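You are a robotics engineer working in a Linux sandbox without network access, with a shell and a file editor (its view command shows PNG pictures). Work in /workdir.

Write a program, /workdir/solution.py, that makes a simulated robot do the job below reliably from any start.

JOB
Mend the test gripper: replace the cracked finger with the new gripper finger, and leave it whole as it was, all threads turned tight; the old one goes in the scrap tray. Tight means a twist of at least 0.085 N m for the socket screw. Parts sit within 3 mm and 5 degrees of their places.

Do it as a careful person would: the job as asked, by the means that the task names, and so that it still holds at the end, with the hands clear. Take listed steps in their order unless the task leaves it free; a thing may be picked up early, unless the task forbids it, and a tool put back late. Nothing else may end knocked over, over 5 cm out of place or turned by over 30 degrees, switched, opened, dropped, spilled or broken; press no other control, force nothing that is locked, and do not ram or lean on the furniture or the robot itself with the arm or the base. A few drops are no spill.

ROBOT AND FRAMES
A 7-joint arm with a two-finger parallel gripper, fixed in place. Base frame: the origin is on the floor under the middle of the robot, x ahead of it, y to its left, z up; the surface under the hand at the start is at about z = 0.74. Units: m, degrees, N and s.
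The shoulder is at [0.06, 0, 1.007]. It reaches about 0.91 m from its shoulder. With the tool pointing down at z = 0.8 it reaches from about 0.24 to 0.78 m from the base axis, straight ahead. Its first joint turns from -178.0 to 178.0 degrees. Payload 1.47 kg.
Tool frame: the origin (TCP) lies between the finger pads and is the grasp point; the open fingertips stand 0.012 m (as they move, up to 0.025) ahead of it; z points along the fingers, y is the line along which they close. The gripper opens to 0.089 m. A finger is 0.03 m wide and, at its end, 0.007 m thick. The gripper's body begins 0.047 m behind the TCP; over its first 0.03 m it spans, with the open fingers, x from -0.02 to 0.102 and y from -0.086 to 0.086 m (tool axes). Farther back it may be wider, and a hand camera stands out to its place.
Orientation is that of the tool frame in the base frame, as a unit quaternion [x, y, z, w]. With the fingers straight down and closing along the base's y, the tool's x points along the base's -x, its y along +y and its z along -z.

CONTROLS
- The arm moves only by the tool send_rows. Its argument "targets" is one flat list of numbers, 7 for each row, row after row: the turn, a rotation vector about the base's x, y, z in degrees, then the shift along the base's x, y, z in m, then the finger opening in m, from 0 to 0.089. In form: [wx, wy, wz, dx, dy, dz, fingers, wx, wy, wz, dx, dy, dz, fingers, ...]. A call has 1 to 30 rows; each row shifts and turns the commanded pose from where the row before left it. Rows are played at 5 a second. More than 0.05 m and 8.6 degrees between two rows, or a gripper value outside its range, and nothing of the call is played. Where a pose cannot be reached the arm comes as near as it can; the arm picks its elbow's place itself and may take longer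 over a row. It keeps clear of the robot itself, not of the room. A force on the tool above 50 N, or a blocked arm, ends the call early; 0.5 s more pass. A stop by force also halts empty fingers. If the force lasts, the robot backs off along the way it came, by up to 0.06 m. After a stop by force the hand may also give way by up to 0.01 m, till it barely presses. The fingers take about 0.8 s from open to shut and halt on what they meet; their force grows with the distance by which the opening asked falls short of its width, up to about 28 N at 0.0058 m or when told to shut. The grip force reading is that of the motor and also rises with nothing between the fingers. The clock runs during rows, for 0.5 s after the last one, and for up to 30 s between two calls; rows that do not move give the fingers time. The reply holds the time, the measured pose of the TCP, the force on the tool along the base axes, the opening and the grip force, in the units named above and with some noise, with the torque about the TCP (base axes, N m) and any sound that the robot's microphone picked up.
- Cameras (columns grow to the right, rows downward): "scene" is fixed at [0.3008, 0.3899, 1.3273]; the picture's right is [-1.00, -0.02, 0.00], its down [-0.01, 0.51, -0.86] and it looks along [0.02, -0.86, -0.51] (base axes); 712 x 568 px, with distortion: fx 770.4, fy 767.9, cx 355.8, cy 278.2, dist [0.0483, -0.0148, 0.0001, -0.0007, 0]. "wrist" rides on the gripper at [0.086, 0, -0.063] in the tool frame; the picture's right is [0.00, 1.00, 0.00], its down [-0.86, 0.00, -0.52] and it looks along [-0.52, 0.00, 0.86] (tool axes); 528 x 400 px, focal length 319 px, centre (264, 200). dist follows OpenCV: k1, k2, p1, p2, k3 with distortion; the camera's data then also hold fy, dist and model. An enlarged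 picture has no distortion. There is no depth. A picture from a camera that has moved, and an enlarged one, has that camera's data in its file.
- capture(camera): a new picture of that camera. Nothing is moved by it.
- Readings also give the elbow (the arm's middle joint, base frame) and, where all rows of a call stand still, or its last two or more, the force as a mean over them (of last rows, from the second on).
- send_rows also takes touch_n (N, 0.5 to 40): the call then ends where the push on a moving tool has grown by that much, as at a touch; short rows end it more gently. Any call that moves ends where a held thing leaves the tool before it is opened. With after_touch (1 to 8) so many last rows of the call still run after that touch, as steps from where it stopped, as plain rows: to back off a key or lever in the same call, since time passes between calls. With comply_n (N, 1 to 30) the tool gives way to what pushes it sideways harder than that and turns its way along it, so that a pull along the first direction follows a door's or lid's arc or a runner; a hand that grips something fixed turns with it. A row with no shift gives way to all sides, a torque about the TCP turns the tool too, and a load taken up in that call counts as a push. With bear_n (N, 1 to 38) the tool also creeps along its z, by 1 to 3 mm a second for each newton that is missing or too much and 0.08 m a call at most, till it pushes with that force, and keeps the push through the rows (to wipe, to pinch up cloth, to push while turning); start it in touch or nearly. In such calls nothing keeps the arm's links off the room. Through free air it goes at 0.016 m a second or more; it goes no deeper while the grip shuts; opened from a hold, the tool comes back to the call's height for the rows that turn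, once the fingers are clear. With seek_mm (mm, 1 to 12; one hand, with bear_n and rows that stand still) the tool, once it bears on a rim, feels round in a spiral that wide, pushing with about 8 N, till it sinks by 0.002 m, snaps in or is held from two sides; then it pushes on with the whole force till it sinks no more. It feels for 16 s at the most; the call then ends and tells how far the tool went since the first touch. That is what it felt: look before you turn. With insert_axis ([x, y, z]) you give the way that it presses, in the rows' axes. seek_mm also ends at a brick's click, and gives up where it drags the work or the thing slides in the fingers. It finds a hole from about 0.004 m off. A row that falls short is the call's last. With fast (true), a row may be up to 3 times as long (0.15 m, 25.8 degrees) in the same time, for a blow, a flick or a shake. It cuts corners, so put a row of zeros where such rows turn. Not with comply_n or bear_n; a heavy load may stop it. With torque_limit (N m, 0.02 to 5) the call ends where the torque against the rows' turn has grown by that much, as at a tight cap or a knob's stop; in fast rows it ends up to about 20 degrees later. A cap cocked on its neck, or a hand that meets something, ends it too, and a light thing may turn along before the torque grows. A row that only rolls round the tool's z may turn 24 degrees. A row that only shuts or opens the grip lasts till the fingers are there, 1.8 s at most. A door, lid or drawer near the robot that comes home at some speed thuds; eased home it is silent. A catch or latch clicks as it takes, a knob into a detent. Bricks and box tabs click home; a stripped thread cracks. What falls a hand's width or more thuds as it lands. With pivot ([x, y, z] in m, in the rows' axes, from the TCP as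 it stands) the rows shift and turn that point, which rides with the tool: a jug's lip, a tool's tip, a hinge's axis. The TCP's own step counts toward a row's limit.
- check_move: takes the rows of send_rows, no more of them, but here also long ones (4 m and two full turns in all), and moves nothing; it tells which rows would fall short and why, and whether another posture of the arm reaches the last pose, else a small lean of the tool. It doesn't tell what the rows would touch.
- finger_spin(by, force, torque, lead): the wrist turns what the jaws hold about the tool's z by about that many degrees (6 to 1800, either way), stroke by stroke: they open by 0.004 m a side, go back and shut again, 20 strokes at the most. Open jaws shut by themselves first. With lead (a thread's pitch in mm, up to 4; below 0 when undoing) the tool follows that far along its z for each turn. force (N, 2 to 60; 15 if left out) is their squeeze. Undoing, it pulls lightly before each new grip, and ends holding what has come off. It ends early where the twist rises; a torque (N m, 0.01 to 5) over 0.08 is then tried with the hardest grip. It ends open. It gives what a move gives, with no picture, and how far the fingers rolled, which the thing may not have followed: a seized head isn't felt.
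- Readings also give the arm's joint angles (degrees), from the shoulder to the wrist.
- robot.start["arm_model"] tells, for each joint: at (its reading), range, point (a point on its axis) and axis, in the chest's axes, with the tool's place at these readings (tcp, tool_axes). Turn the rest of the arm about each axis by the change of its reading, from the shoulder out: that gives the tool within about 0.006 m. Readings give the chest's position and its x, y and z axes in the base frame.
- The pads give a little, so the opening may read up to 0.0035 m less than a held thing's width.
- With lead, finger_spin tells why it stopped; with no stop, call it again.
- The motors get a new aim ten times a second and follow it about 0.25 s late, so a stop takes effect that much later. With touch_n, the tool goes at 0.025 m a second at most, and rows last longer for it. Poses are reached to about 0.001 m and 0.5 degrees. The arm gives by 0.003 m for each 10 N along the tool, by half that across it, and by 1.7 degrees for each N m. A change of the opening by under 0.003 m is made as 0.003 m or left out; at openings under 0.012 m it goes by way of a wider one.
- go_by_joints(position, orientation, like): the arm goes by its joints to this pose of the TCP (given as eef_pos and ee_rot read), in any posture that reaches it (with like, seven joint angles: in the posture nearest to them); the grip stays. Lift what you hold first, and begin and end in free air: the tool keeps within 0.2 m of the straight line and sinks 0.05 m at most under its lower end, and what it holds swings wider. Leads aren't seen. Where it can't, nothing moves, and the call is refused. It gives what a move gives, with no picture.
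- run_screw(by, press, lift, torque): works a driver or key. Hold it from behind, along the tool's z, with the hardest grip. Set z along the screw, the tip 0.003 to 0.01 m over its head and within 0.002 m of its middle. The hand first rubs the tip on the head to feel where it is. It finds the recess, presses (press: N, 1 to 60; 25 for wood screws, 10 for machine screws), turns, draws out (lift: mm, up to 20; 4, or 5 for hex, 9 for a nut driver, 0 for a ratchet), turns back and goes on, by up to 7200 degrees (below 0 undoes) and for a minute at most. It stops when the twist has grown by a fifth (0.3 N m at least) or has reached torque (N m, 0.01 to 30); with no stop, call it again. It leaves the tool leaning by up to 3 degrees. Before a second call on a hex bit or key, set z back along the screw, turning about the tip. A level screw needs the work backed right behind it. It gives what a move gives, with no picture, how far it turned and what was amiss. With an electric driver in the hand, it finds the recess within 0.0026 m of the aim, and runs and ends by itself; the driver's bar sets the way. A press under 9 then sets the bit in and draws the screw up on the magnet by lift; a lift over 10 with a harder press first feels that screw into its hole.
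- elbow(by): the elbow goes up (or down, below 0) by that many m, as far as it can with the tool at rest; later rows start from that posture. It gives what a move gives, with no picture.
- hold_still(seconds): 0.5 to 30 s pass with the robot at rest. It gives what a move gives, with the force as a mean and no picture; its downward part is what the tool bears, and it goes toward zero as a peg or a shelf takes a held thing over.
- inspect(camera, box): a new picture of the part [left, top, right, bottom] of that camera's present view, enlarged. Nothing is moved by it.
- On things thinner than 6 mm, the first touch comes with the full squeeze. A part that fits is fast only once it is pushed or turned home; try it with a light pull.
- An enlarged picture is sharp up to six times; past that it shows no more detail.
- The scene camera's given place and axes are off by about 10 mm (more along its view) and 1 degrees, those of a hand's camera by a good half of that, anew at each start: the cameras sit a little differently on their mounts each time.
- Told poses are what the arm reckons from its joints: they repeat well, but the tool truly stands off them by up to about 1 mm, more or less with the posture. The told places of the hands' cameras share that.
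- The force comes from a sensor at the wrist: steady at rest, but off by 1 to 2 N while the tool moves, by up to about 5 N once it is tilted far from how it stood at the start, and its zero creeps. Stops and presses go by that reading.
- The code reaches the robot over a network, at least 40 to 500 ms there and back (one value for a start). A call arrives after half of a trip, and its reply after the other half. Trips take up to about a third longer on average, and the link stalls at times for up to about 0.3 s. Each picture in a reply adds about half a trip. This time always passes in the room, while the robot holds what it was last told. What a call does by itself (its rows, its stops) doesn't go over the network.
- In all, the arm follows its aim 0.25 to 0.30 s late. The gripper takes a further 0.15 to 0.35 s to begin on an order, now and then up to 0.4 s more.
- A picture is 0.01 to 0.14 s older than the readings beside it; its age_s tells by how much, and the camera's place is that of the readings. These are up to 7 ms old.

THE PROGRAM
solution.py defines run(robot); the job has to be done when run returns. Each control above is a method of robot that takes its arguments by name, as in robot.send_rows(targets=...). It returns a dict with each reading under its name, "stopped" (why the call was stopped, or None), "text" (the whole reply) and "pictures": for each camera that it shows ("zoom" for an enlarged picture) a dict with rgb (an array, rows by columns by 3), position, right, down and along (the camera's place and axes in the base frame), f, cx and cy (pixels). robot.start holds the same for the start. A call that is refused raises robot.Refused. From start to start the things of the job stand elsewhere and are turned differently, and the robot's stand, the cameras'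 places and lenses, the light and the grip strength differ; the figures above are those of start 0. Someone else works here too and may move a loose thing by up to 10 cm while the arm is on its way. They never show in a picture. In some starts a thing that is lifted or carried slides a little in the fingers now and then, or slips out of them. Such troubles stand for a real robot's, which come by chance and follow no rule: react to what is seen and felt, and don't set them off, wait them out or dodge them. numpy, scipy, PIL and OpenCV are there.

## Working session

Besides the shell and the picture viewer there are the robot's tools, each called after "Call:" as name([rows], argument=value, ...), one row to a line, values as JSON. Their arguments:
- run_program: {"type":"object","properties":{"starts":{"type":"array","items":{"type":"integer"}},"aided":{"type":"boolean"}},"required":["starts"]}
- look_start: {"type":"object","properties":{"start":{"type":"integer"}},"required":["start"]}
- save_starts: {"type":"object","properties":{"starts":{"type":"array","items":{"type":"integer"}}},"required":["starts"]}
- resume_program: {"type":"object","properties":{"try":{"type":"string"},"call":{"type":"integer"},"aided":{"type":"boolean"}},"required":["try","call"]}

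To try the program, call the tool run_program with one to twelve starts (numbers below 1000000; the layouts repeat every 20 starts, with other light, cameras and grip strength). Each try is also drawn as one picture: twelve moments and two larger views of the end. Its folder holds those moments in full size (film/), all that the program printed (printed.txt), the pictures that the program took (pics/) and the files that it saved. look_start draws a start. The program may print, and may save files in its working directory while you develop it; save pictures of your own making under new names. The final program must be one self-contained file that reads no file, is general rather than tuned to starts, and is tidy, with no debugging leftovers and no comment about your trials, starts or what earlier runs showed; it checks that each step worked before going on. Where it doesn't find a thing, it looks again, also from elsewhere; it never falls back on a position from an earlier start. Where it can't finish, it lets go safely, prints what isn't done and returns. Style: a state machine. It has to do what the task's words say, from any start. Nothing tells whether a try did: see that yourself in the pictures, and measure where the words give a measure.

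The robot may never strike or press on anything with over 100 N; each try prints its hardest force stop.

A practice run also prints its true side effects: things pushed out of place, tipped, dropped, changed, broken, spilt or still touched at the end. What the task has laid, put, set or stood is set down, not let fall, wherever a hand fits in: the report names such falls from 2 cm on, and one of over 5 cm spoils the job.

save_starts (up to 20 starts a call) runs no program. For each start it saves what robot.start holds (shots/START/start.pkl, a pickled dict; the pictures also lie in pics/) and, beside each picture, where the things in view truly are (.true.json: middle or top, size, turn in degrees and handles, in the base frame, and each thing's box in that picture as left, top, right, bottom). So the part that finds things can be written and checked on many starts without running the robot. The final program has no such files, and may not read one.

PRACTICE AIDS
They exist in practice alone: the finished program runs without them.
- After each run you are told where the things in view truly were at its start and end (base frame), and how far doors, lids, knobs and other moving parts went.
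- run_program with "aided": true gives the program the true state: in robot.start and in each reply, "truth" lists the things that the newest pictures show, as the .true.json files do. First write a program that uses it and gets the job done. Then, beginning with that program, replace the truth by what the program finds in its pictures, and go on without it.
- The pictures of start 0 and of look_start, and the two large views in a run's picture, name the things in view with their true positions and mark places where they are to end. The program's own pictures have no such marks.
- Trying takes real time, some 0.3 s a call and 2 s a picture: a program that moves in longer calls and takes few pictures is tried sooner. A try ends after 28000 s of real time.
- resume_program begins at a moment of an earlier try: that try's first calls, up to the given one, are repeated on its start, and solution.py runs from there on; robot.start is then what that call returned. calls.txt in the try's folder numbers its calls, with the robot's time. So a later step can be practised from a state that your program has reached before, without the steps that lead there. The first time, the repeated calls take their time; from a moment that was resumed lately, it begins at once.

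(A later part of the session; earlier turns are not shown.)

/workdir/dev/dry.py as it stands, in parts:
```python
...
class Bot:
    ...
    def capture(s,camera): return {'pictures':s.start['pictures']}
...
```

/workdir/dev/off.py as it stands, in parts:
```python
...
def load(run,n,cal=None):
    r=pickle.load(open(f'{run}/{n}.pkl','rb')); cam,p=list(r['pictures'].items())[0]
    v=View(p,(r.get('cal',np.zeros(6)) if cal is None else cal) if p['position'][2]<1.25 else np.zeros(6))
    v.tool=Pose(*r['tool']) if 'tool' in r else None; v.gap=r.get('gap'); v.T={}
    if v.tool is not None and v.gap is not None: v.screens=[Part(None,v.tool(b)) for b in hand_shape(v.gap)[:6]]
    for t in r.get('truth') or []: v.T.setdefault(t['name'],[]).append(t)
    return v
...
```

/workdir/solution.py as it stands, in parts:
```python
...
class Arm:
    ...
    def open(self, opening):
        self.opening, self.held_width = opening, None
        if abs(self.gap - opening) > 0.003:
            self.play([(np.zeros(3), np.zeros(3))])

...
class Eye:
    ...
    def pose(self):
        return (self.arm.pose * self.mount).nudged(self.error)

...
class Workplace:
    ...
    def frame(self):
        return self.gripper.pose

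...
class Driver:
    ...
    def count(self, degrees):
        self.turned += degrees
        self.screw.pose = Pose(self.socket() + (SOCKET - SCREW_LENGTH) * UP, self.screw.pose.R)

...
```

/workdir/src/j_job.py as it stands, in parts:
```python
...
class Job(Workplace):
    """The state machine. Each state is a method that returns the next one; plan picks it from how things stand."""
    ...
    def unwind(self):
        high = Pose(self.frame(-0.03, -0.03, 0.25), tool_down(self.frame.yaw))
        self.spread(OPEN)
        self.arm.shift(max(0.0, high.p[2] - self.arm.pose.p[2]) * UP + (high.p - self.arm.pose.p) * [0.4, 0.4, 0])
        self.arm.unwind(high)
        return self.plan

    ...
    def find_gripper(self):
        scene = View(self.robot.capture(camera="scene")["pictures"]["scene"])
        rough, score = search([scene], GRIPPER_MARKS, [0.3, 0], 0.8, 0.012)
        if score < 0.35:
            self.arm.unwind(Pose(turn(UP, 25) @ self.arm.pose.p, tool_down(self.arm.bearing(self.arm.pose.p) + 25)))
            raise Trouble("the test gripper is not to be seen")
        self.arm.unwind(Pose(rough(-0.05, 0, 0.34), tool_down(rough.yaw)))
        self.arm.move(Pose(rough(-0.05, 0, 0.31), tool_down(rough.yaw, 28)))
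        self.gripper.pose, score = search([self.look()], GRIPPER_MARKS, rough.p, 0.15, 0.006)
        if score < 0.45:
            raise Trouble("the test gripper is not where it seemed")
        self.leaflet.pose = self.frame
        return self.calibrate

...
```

View /workdir/runs/066_start620/film.png

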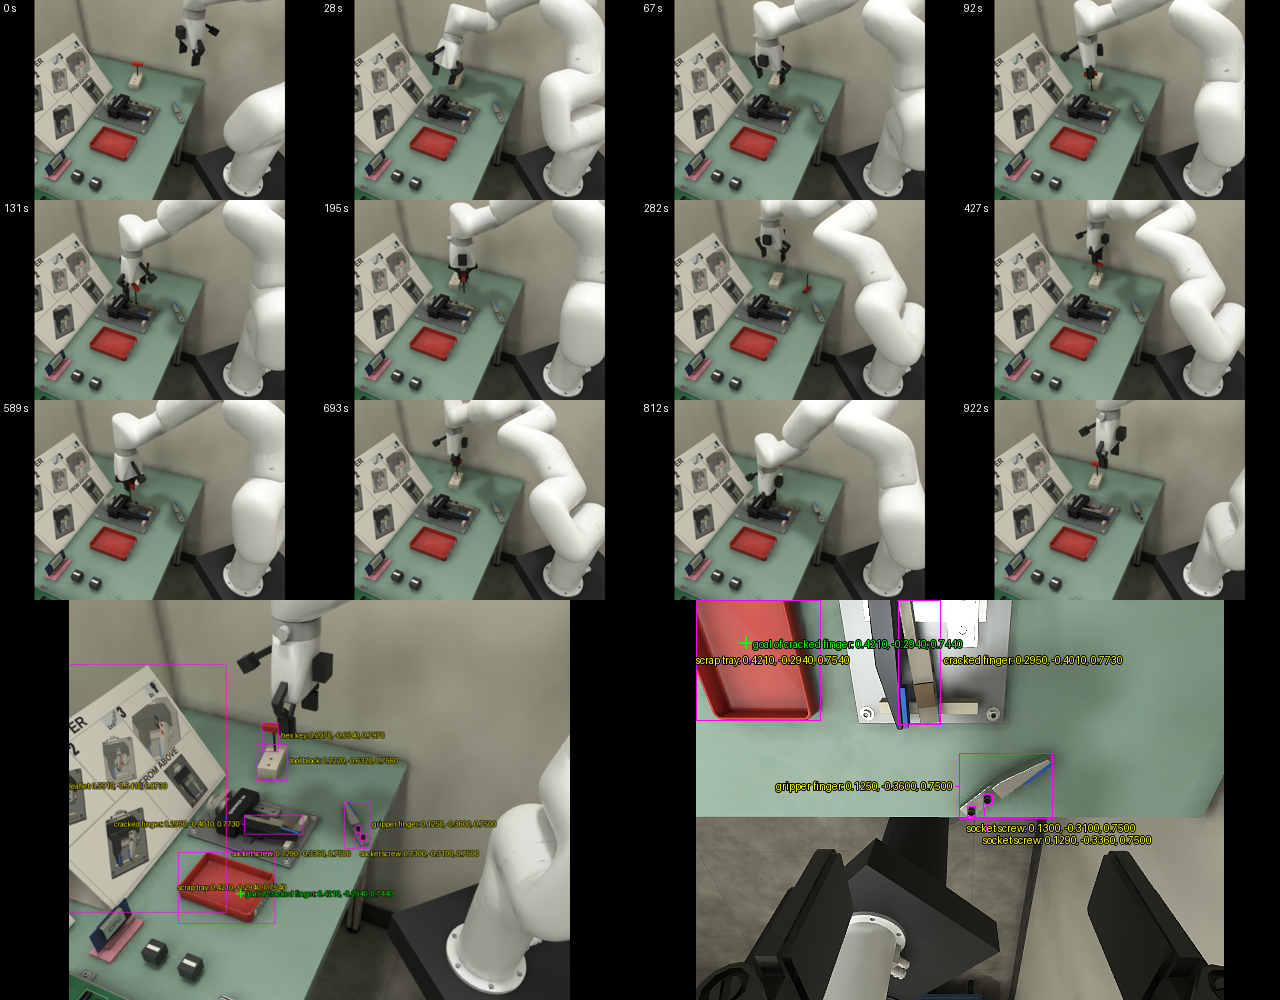

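```bash
cd /workdir; export OMP_NUM_THREADS=1; python3 - <<'E'
p='/workdir/src/j_job.py'; s=open(p).read()
a="        if score < 0.35:\n            self.arm.unwind("
assert s.count(a)==1
s=s.replace(a,"        if score < 0.35 or np.hypot(*rough.p[:2]) < 0.4:      # any nearer, it is the robot's own stand\n            self.arm.unwind(")
open(p,'w').write(s)
E
dev/build.sh final; diff dev/sol_066.py solution.py; awk 'length>120' solution.py; cp solution.py dev/sol_067.py
python3 - <<'E'
import pickle,json,numpy as np
st=pickle.load(open('/workdir/shots/500/start.pkl','rb'))
M=json.loads(json.dumps(st['arm_model'],default=lambda x:np.asarray(x).tolist()))
open('/workdir/solution.py','a').write(f'''

def run(robot):
    robot.start.setdefault('arm_model', {M})
    robot.start.update(robot.hold_still(seconds=0.5))
    j = Job(robot)
    j.plan = lambda: print('surveyed', j.frame.p, j.frame.yaw, j.new.pose.p, j.block.pose.p, j.tray.pose.p)
    j.run()
''')
E
```

```text
2239 lines
1728c1728
<         if score < 0.35:
---
>         if score < 0.35 or np.hypot(*rough.p[:2]) < 0.4:      # any nearer, it is the robot's own stand
```

Call:
resume_program(try="066_start618", call=1)

```text
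start 618: the program crashed; ended at 2 s after 1 calls; force stops 0; side effects: none; picture: runs/067_start618/film.png
truly, at the start (base frame, m): gripper finger middle [0.404, -0.292, 0.75], turned -139.0 degrees; socket screw middle [0.489, -0.164, 0.773], turned -90.0 degrees; socket screw middle [0.463, -0.164, 0.773], turned -90.0 degrees; cracked finger middle [0.439, -0.161, 0.778], turned -90.0 degrees; scrap top [0.455, 0.04, 0.744], turned -90.0 degrees; scrap tray middle [0.455, 0.04, 0.754], turned -90.0 degrees; processor card middle [0.572, 0.198, 0.776], turned -90.0 degrees; plug-in relay middle [0.488, 0.205, 0.758], turned -90.0 degrees; plug-in relay middle [0.42, 0.205, 0.758], turned -90.0 degrees; card stand middle [0.575, 0.198, 0.748], turned -90.0 degrees; leaflet middle [0.751, -0.103, 0.873], turned -100.0 degrees; motor driver middle [0.34, 0.235, 0.753], turned -90.0 degrees; hex key middle [0.524, -0.367, 0.797], turned -78.0 degrees; motor driver middle [0.34, 0.305, 0.755], turned -90.0 degrees; tool block middle [0.521, -0.341, 0.756], turned -78.0 degrees
truly, at the end (base frame, m): gripper finger middle [0.404, -0.292, 0.75], turned -139.0 degrees; socket screw middle [0.489, -0.164, 0.773], turned -90.0 degrees; socket screw middle [0.463, -0.164, 0.773], turned -90.0 degrees; cracked finger middle [0.439, -0.161, 0.778], turned -90.0 degrees; scrap top [0.455, 0.04, 0.744], turned -90.0 degrees; scrap tray middle [0.455, 0.04, 0.754], turned -90.0 degrees; processor card middle [0.572, 0.198, 0.776], turned -90.0 degrees; plug-in relay middle [0.488, 0.205, 0.758], turned -90.0 degrees; plug-in relay middle [0.42, 0.205, 0.758], turned -90.0 degrees; card stand middle [0.575, 0.198, 0.748], turned -90.0 degrees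; leaflet middle [0.751, -0.103, 0.873], turned -100.0 degrees; motor driver middle [0.34, 0.235, 0.753], turned -90.0 degrees; hex key middle [0.524, -0.367, 0.797], turned -78.0 degrees; motor driver middle [0.34, 0.305, 0.755], turned -90.0 degrees; tool block middle [0.521, -0.341, 0.756], turned -78.0 degrees
Traceback (most recent call last):
  File "solution.py", line 2244, in run
    j = Job(robot)
  File "solution.py", line 933, in __init__
    self.eye = Eye(robot, self.arm)
               ~~~^^^^^^^^^^^^^^^^^
  File "solution.py", line 828, in __init__
    self.whole = View(robot.start["pictures"]["wrist"])
                      ~~~~~~~~~~~~~~~~~~~~~~~^^^^^^^^^
KeyError: 'wrist'
```

```bash
cd /workdir; cp dev/sol_067.py solution.py; python3 -c "import solution"; tail -3 solution.py; cut -c1-120 runs/066_start612/printed.txt | head -12
```

```text
def run(robot):
    Job(robot).run()
turn_new: it slipped out of the fingers
insert_screw: it slipped out of the fingers
fetch_stray: the fingers did not get hold of the front screw
fetch_stray: the fingers did not get hold of the front screw
fetch_stray: the fingers did not get hold of the front screw
fetch_stray: the fingers did not get hold of the front screw
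fetch_stray: the fingers did not get hold of the front screw
check_thing: the front screw is not where it seemed to be
check_thing: the front screw is not where it seemed to be
check_thing: the front screw is not where it seemed to be
check_thing: the front screw is not where it seemed to be
fit_new: it slipped out of the fingers
```

```bash
cd /workdir; cp dev/sol_067.py solution.py; python3 - <<'E'
import pickle,json,numpy as np
st=pickle.load(open('/workdir/shots/500/start.pkl','rb'))
M=json.loads(json.dumps(st['arm_model'],default=lambda x:np.asarray(x).tolist()))
open('/workdir/solution.py','a').write(f'''

def run(robot):
    robot.start.setdefault('arm_model', {M})
    robot.start.update(robot.hold_still(seconds=0.5))
    robot.start['pictures'] = robot.capture(camera='wrist')['pictures']
    j = Job(robot)
    j.plan = lambda: print('surveyed', j.frame.p, j.frame.yaw, j.new.pose.p, j.block.pose.p, j.tray.pose.p)
    j.run()
''')
E
```

```text
(no output)
```

Call:
resume_program(try="066_start618", call=1)

```text
start 618: the program ran to its end; ended at 81 s after 46 calls; force stops 0; side effects: none; picture: runs/068_start618/film.png
truly, at the start (base frame, m): gripper finger middle [0.404, -0.292, 0.75], turned -139.0 degrees; socket screw middle [0.489, -0.164, 0.773], turned -90.0 degrees; socket screw middle [0.463, -0.164, 0.773], turned -90.0 degrees; cracked finger middle [0.439, -0.161, 0.778], turned -90.0 degrees; scrap top [0.455, 0.04, 0.744], turned -90.0 degrees; scrap tray middle [0.455, 0.04, 0.754], turned -90.0 degrees; processor card middle [0.572, 0.198, 0.776], turned -90.0 degrees; plug-in relay middle [0.488, 0.205, 0.758], turned -90.0 degrees; plug-in relay middle [0.42, 0.205, 0.758], turned -90.0 degrees;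 card stand middle [0.575, 0.198, 0.748], turned -90.0 degrees; leaflet middle [0.751, -0.103, 0.873], turned -100.0 degrees; motor driver middle [0.34, 0.235, 0.753], turned -90.0 degrees; hex key middle [0.524, -0.367, 0.797], turned -78.0 degrees; motor driver middle [0.34, 0.305, 0.755], turned -90.0 degrees; tool block middle [0.521, -0.341, 0.756], turned -78.0 degrees
truly, at the end (base frame, m): gripper finger middle [0.404, -0.292, 0.75], turned -139.0 degrees; socket screw middle [0.489, -0.164, 0.773], turned -90.0 degrees; socket screw middle [0.463, -0.164, 0.773], turned -90.0 degrees; cracked finger middle [0.439, -0.161, 0.778], turned -90.0 degrees; scrap top [0.455, 0.04, 0.744], turned -90.0 degrees; hex key middle [0.524, -0.367, 0.797], turned -78.0 degrees; tool block middle [0.521, -0.341, 0.756], turned -78.0 degrees; scrap tray middle [0.455, 0.04, 0.754], turned -90.0 degrees; leaflet middle [0.751, -0.103, 0.873], turned -100.0 degrees
find_gripper: the test gripper is not to be seen
surveyed [ 0.47572441 -0.16403469  0.74      ] 0.24185970074880428 [ 0.42576718 -0.32034405  0.74      ] [ 0.51989028 -0.3409814   0.74      ] [0.45636256 0.03307644 0.74      ]
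not done: the cracked finger is not in the scrap tray
not done: the new finger is not fitted
not done: the front screw is not tight in the new finger
not done: the rear screw is not tight in the new finger
```

```bash
cd /workdir; cp dev/sol_067.py solution.py; python3 -c "import solution"; diff dev/sol_066.py solution.py; tail -3 solution.py
```

```text
1728c1728
<         if score < 0.35:
---
>         if score < 0.35 or np.hypot(*rough.p[:2]) < 0.4:      # any nearer, it is the robot's own stand

def run(robot):
    Job(robot).run()
```

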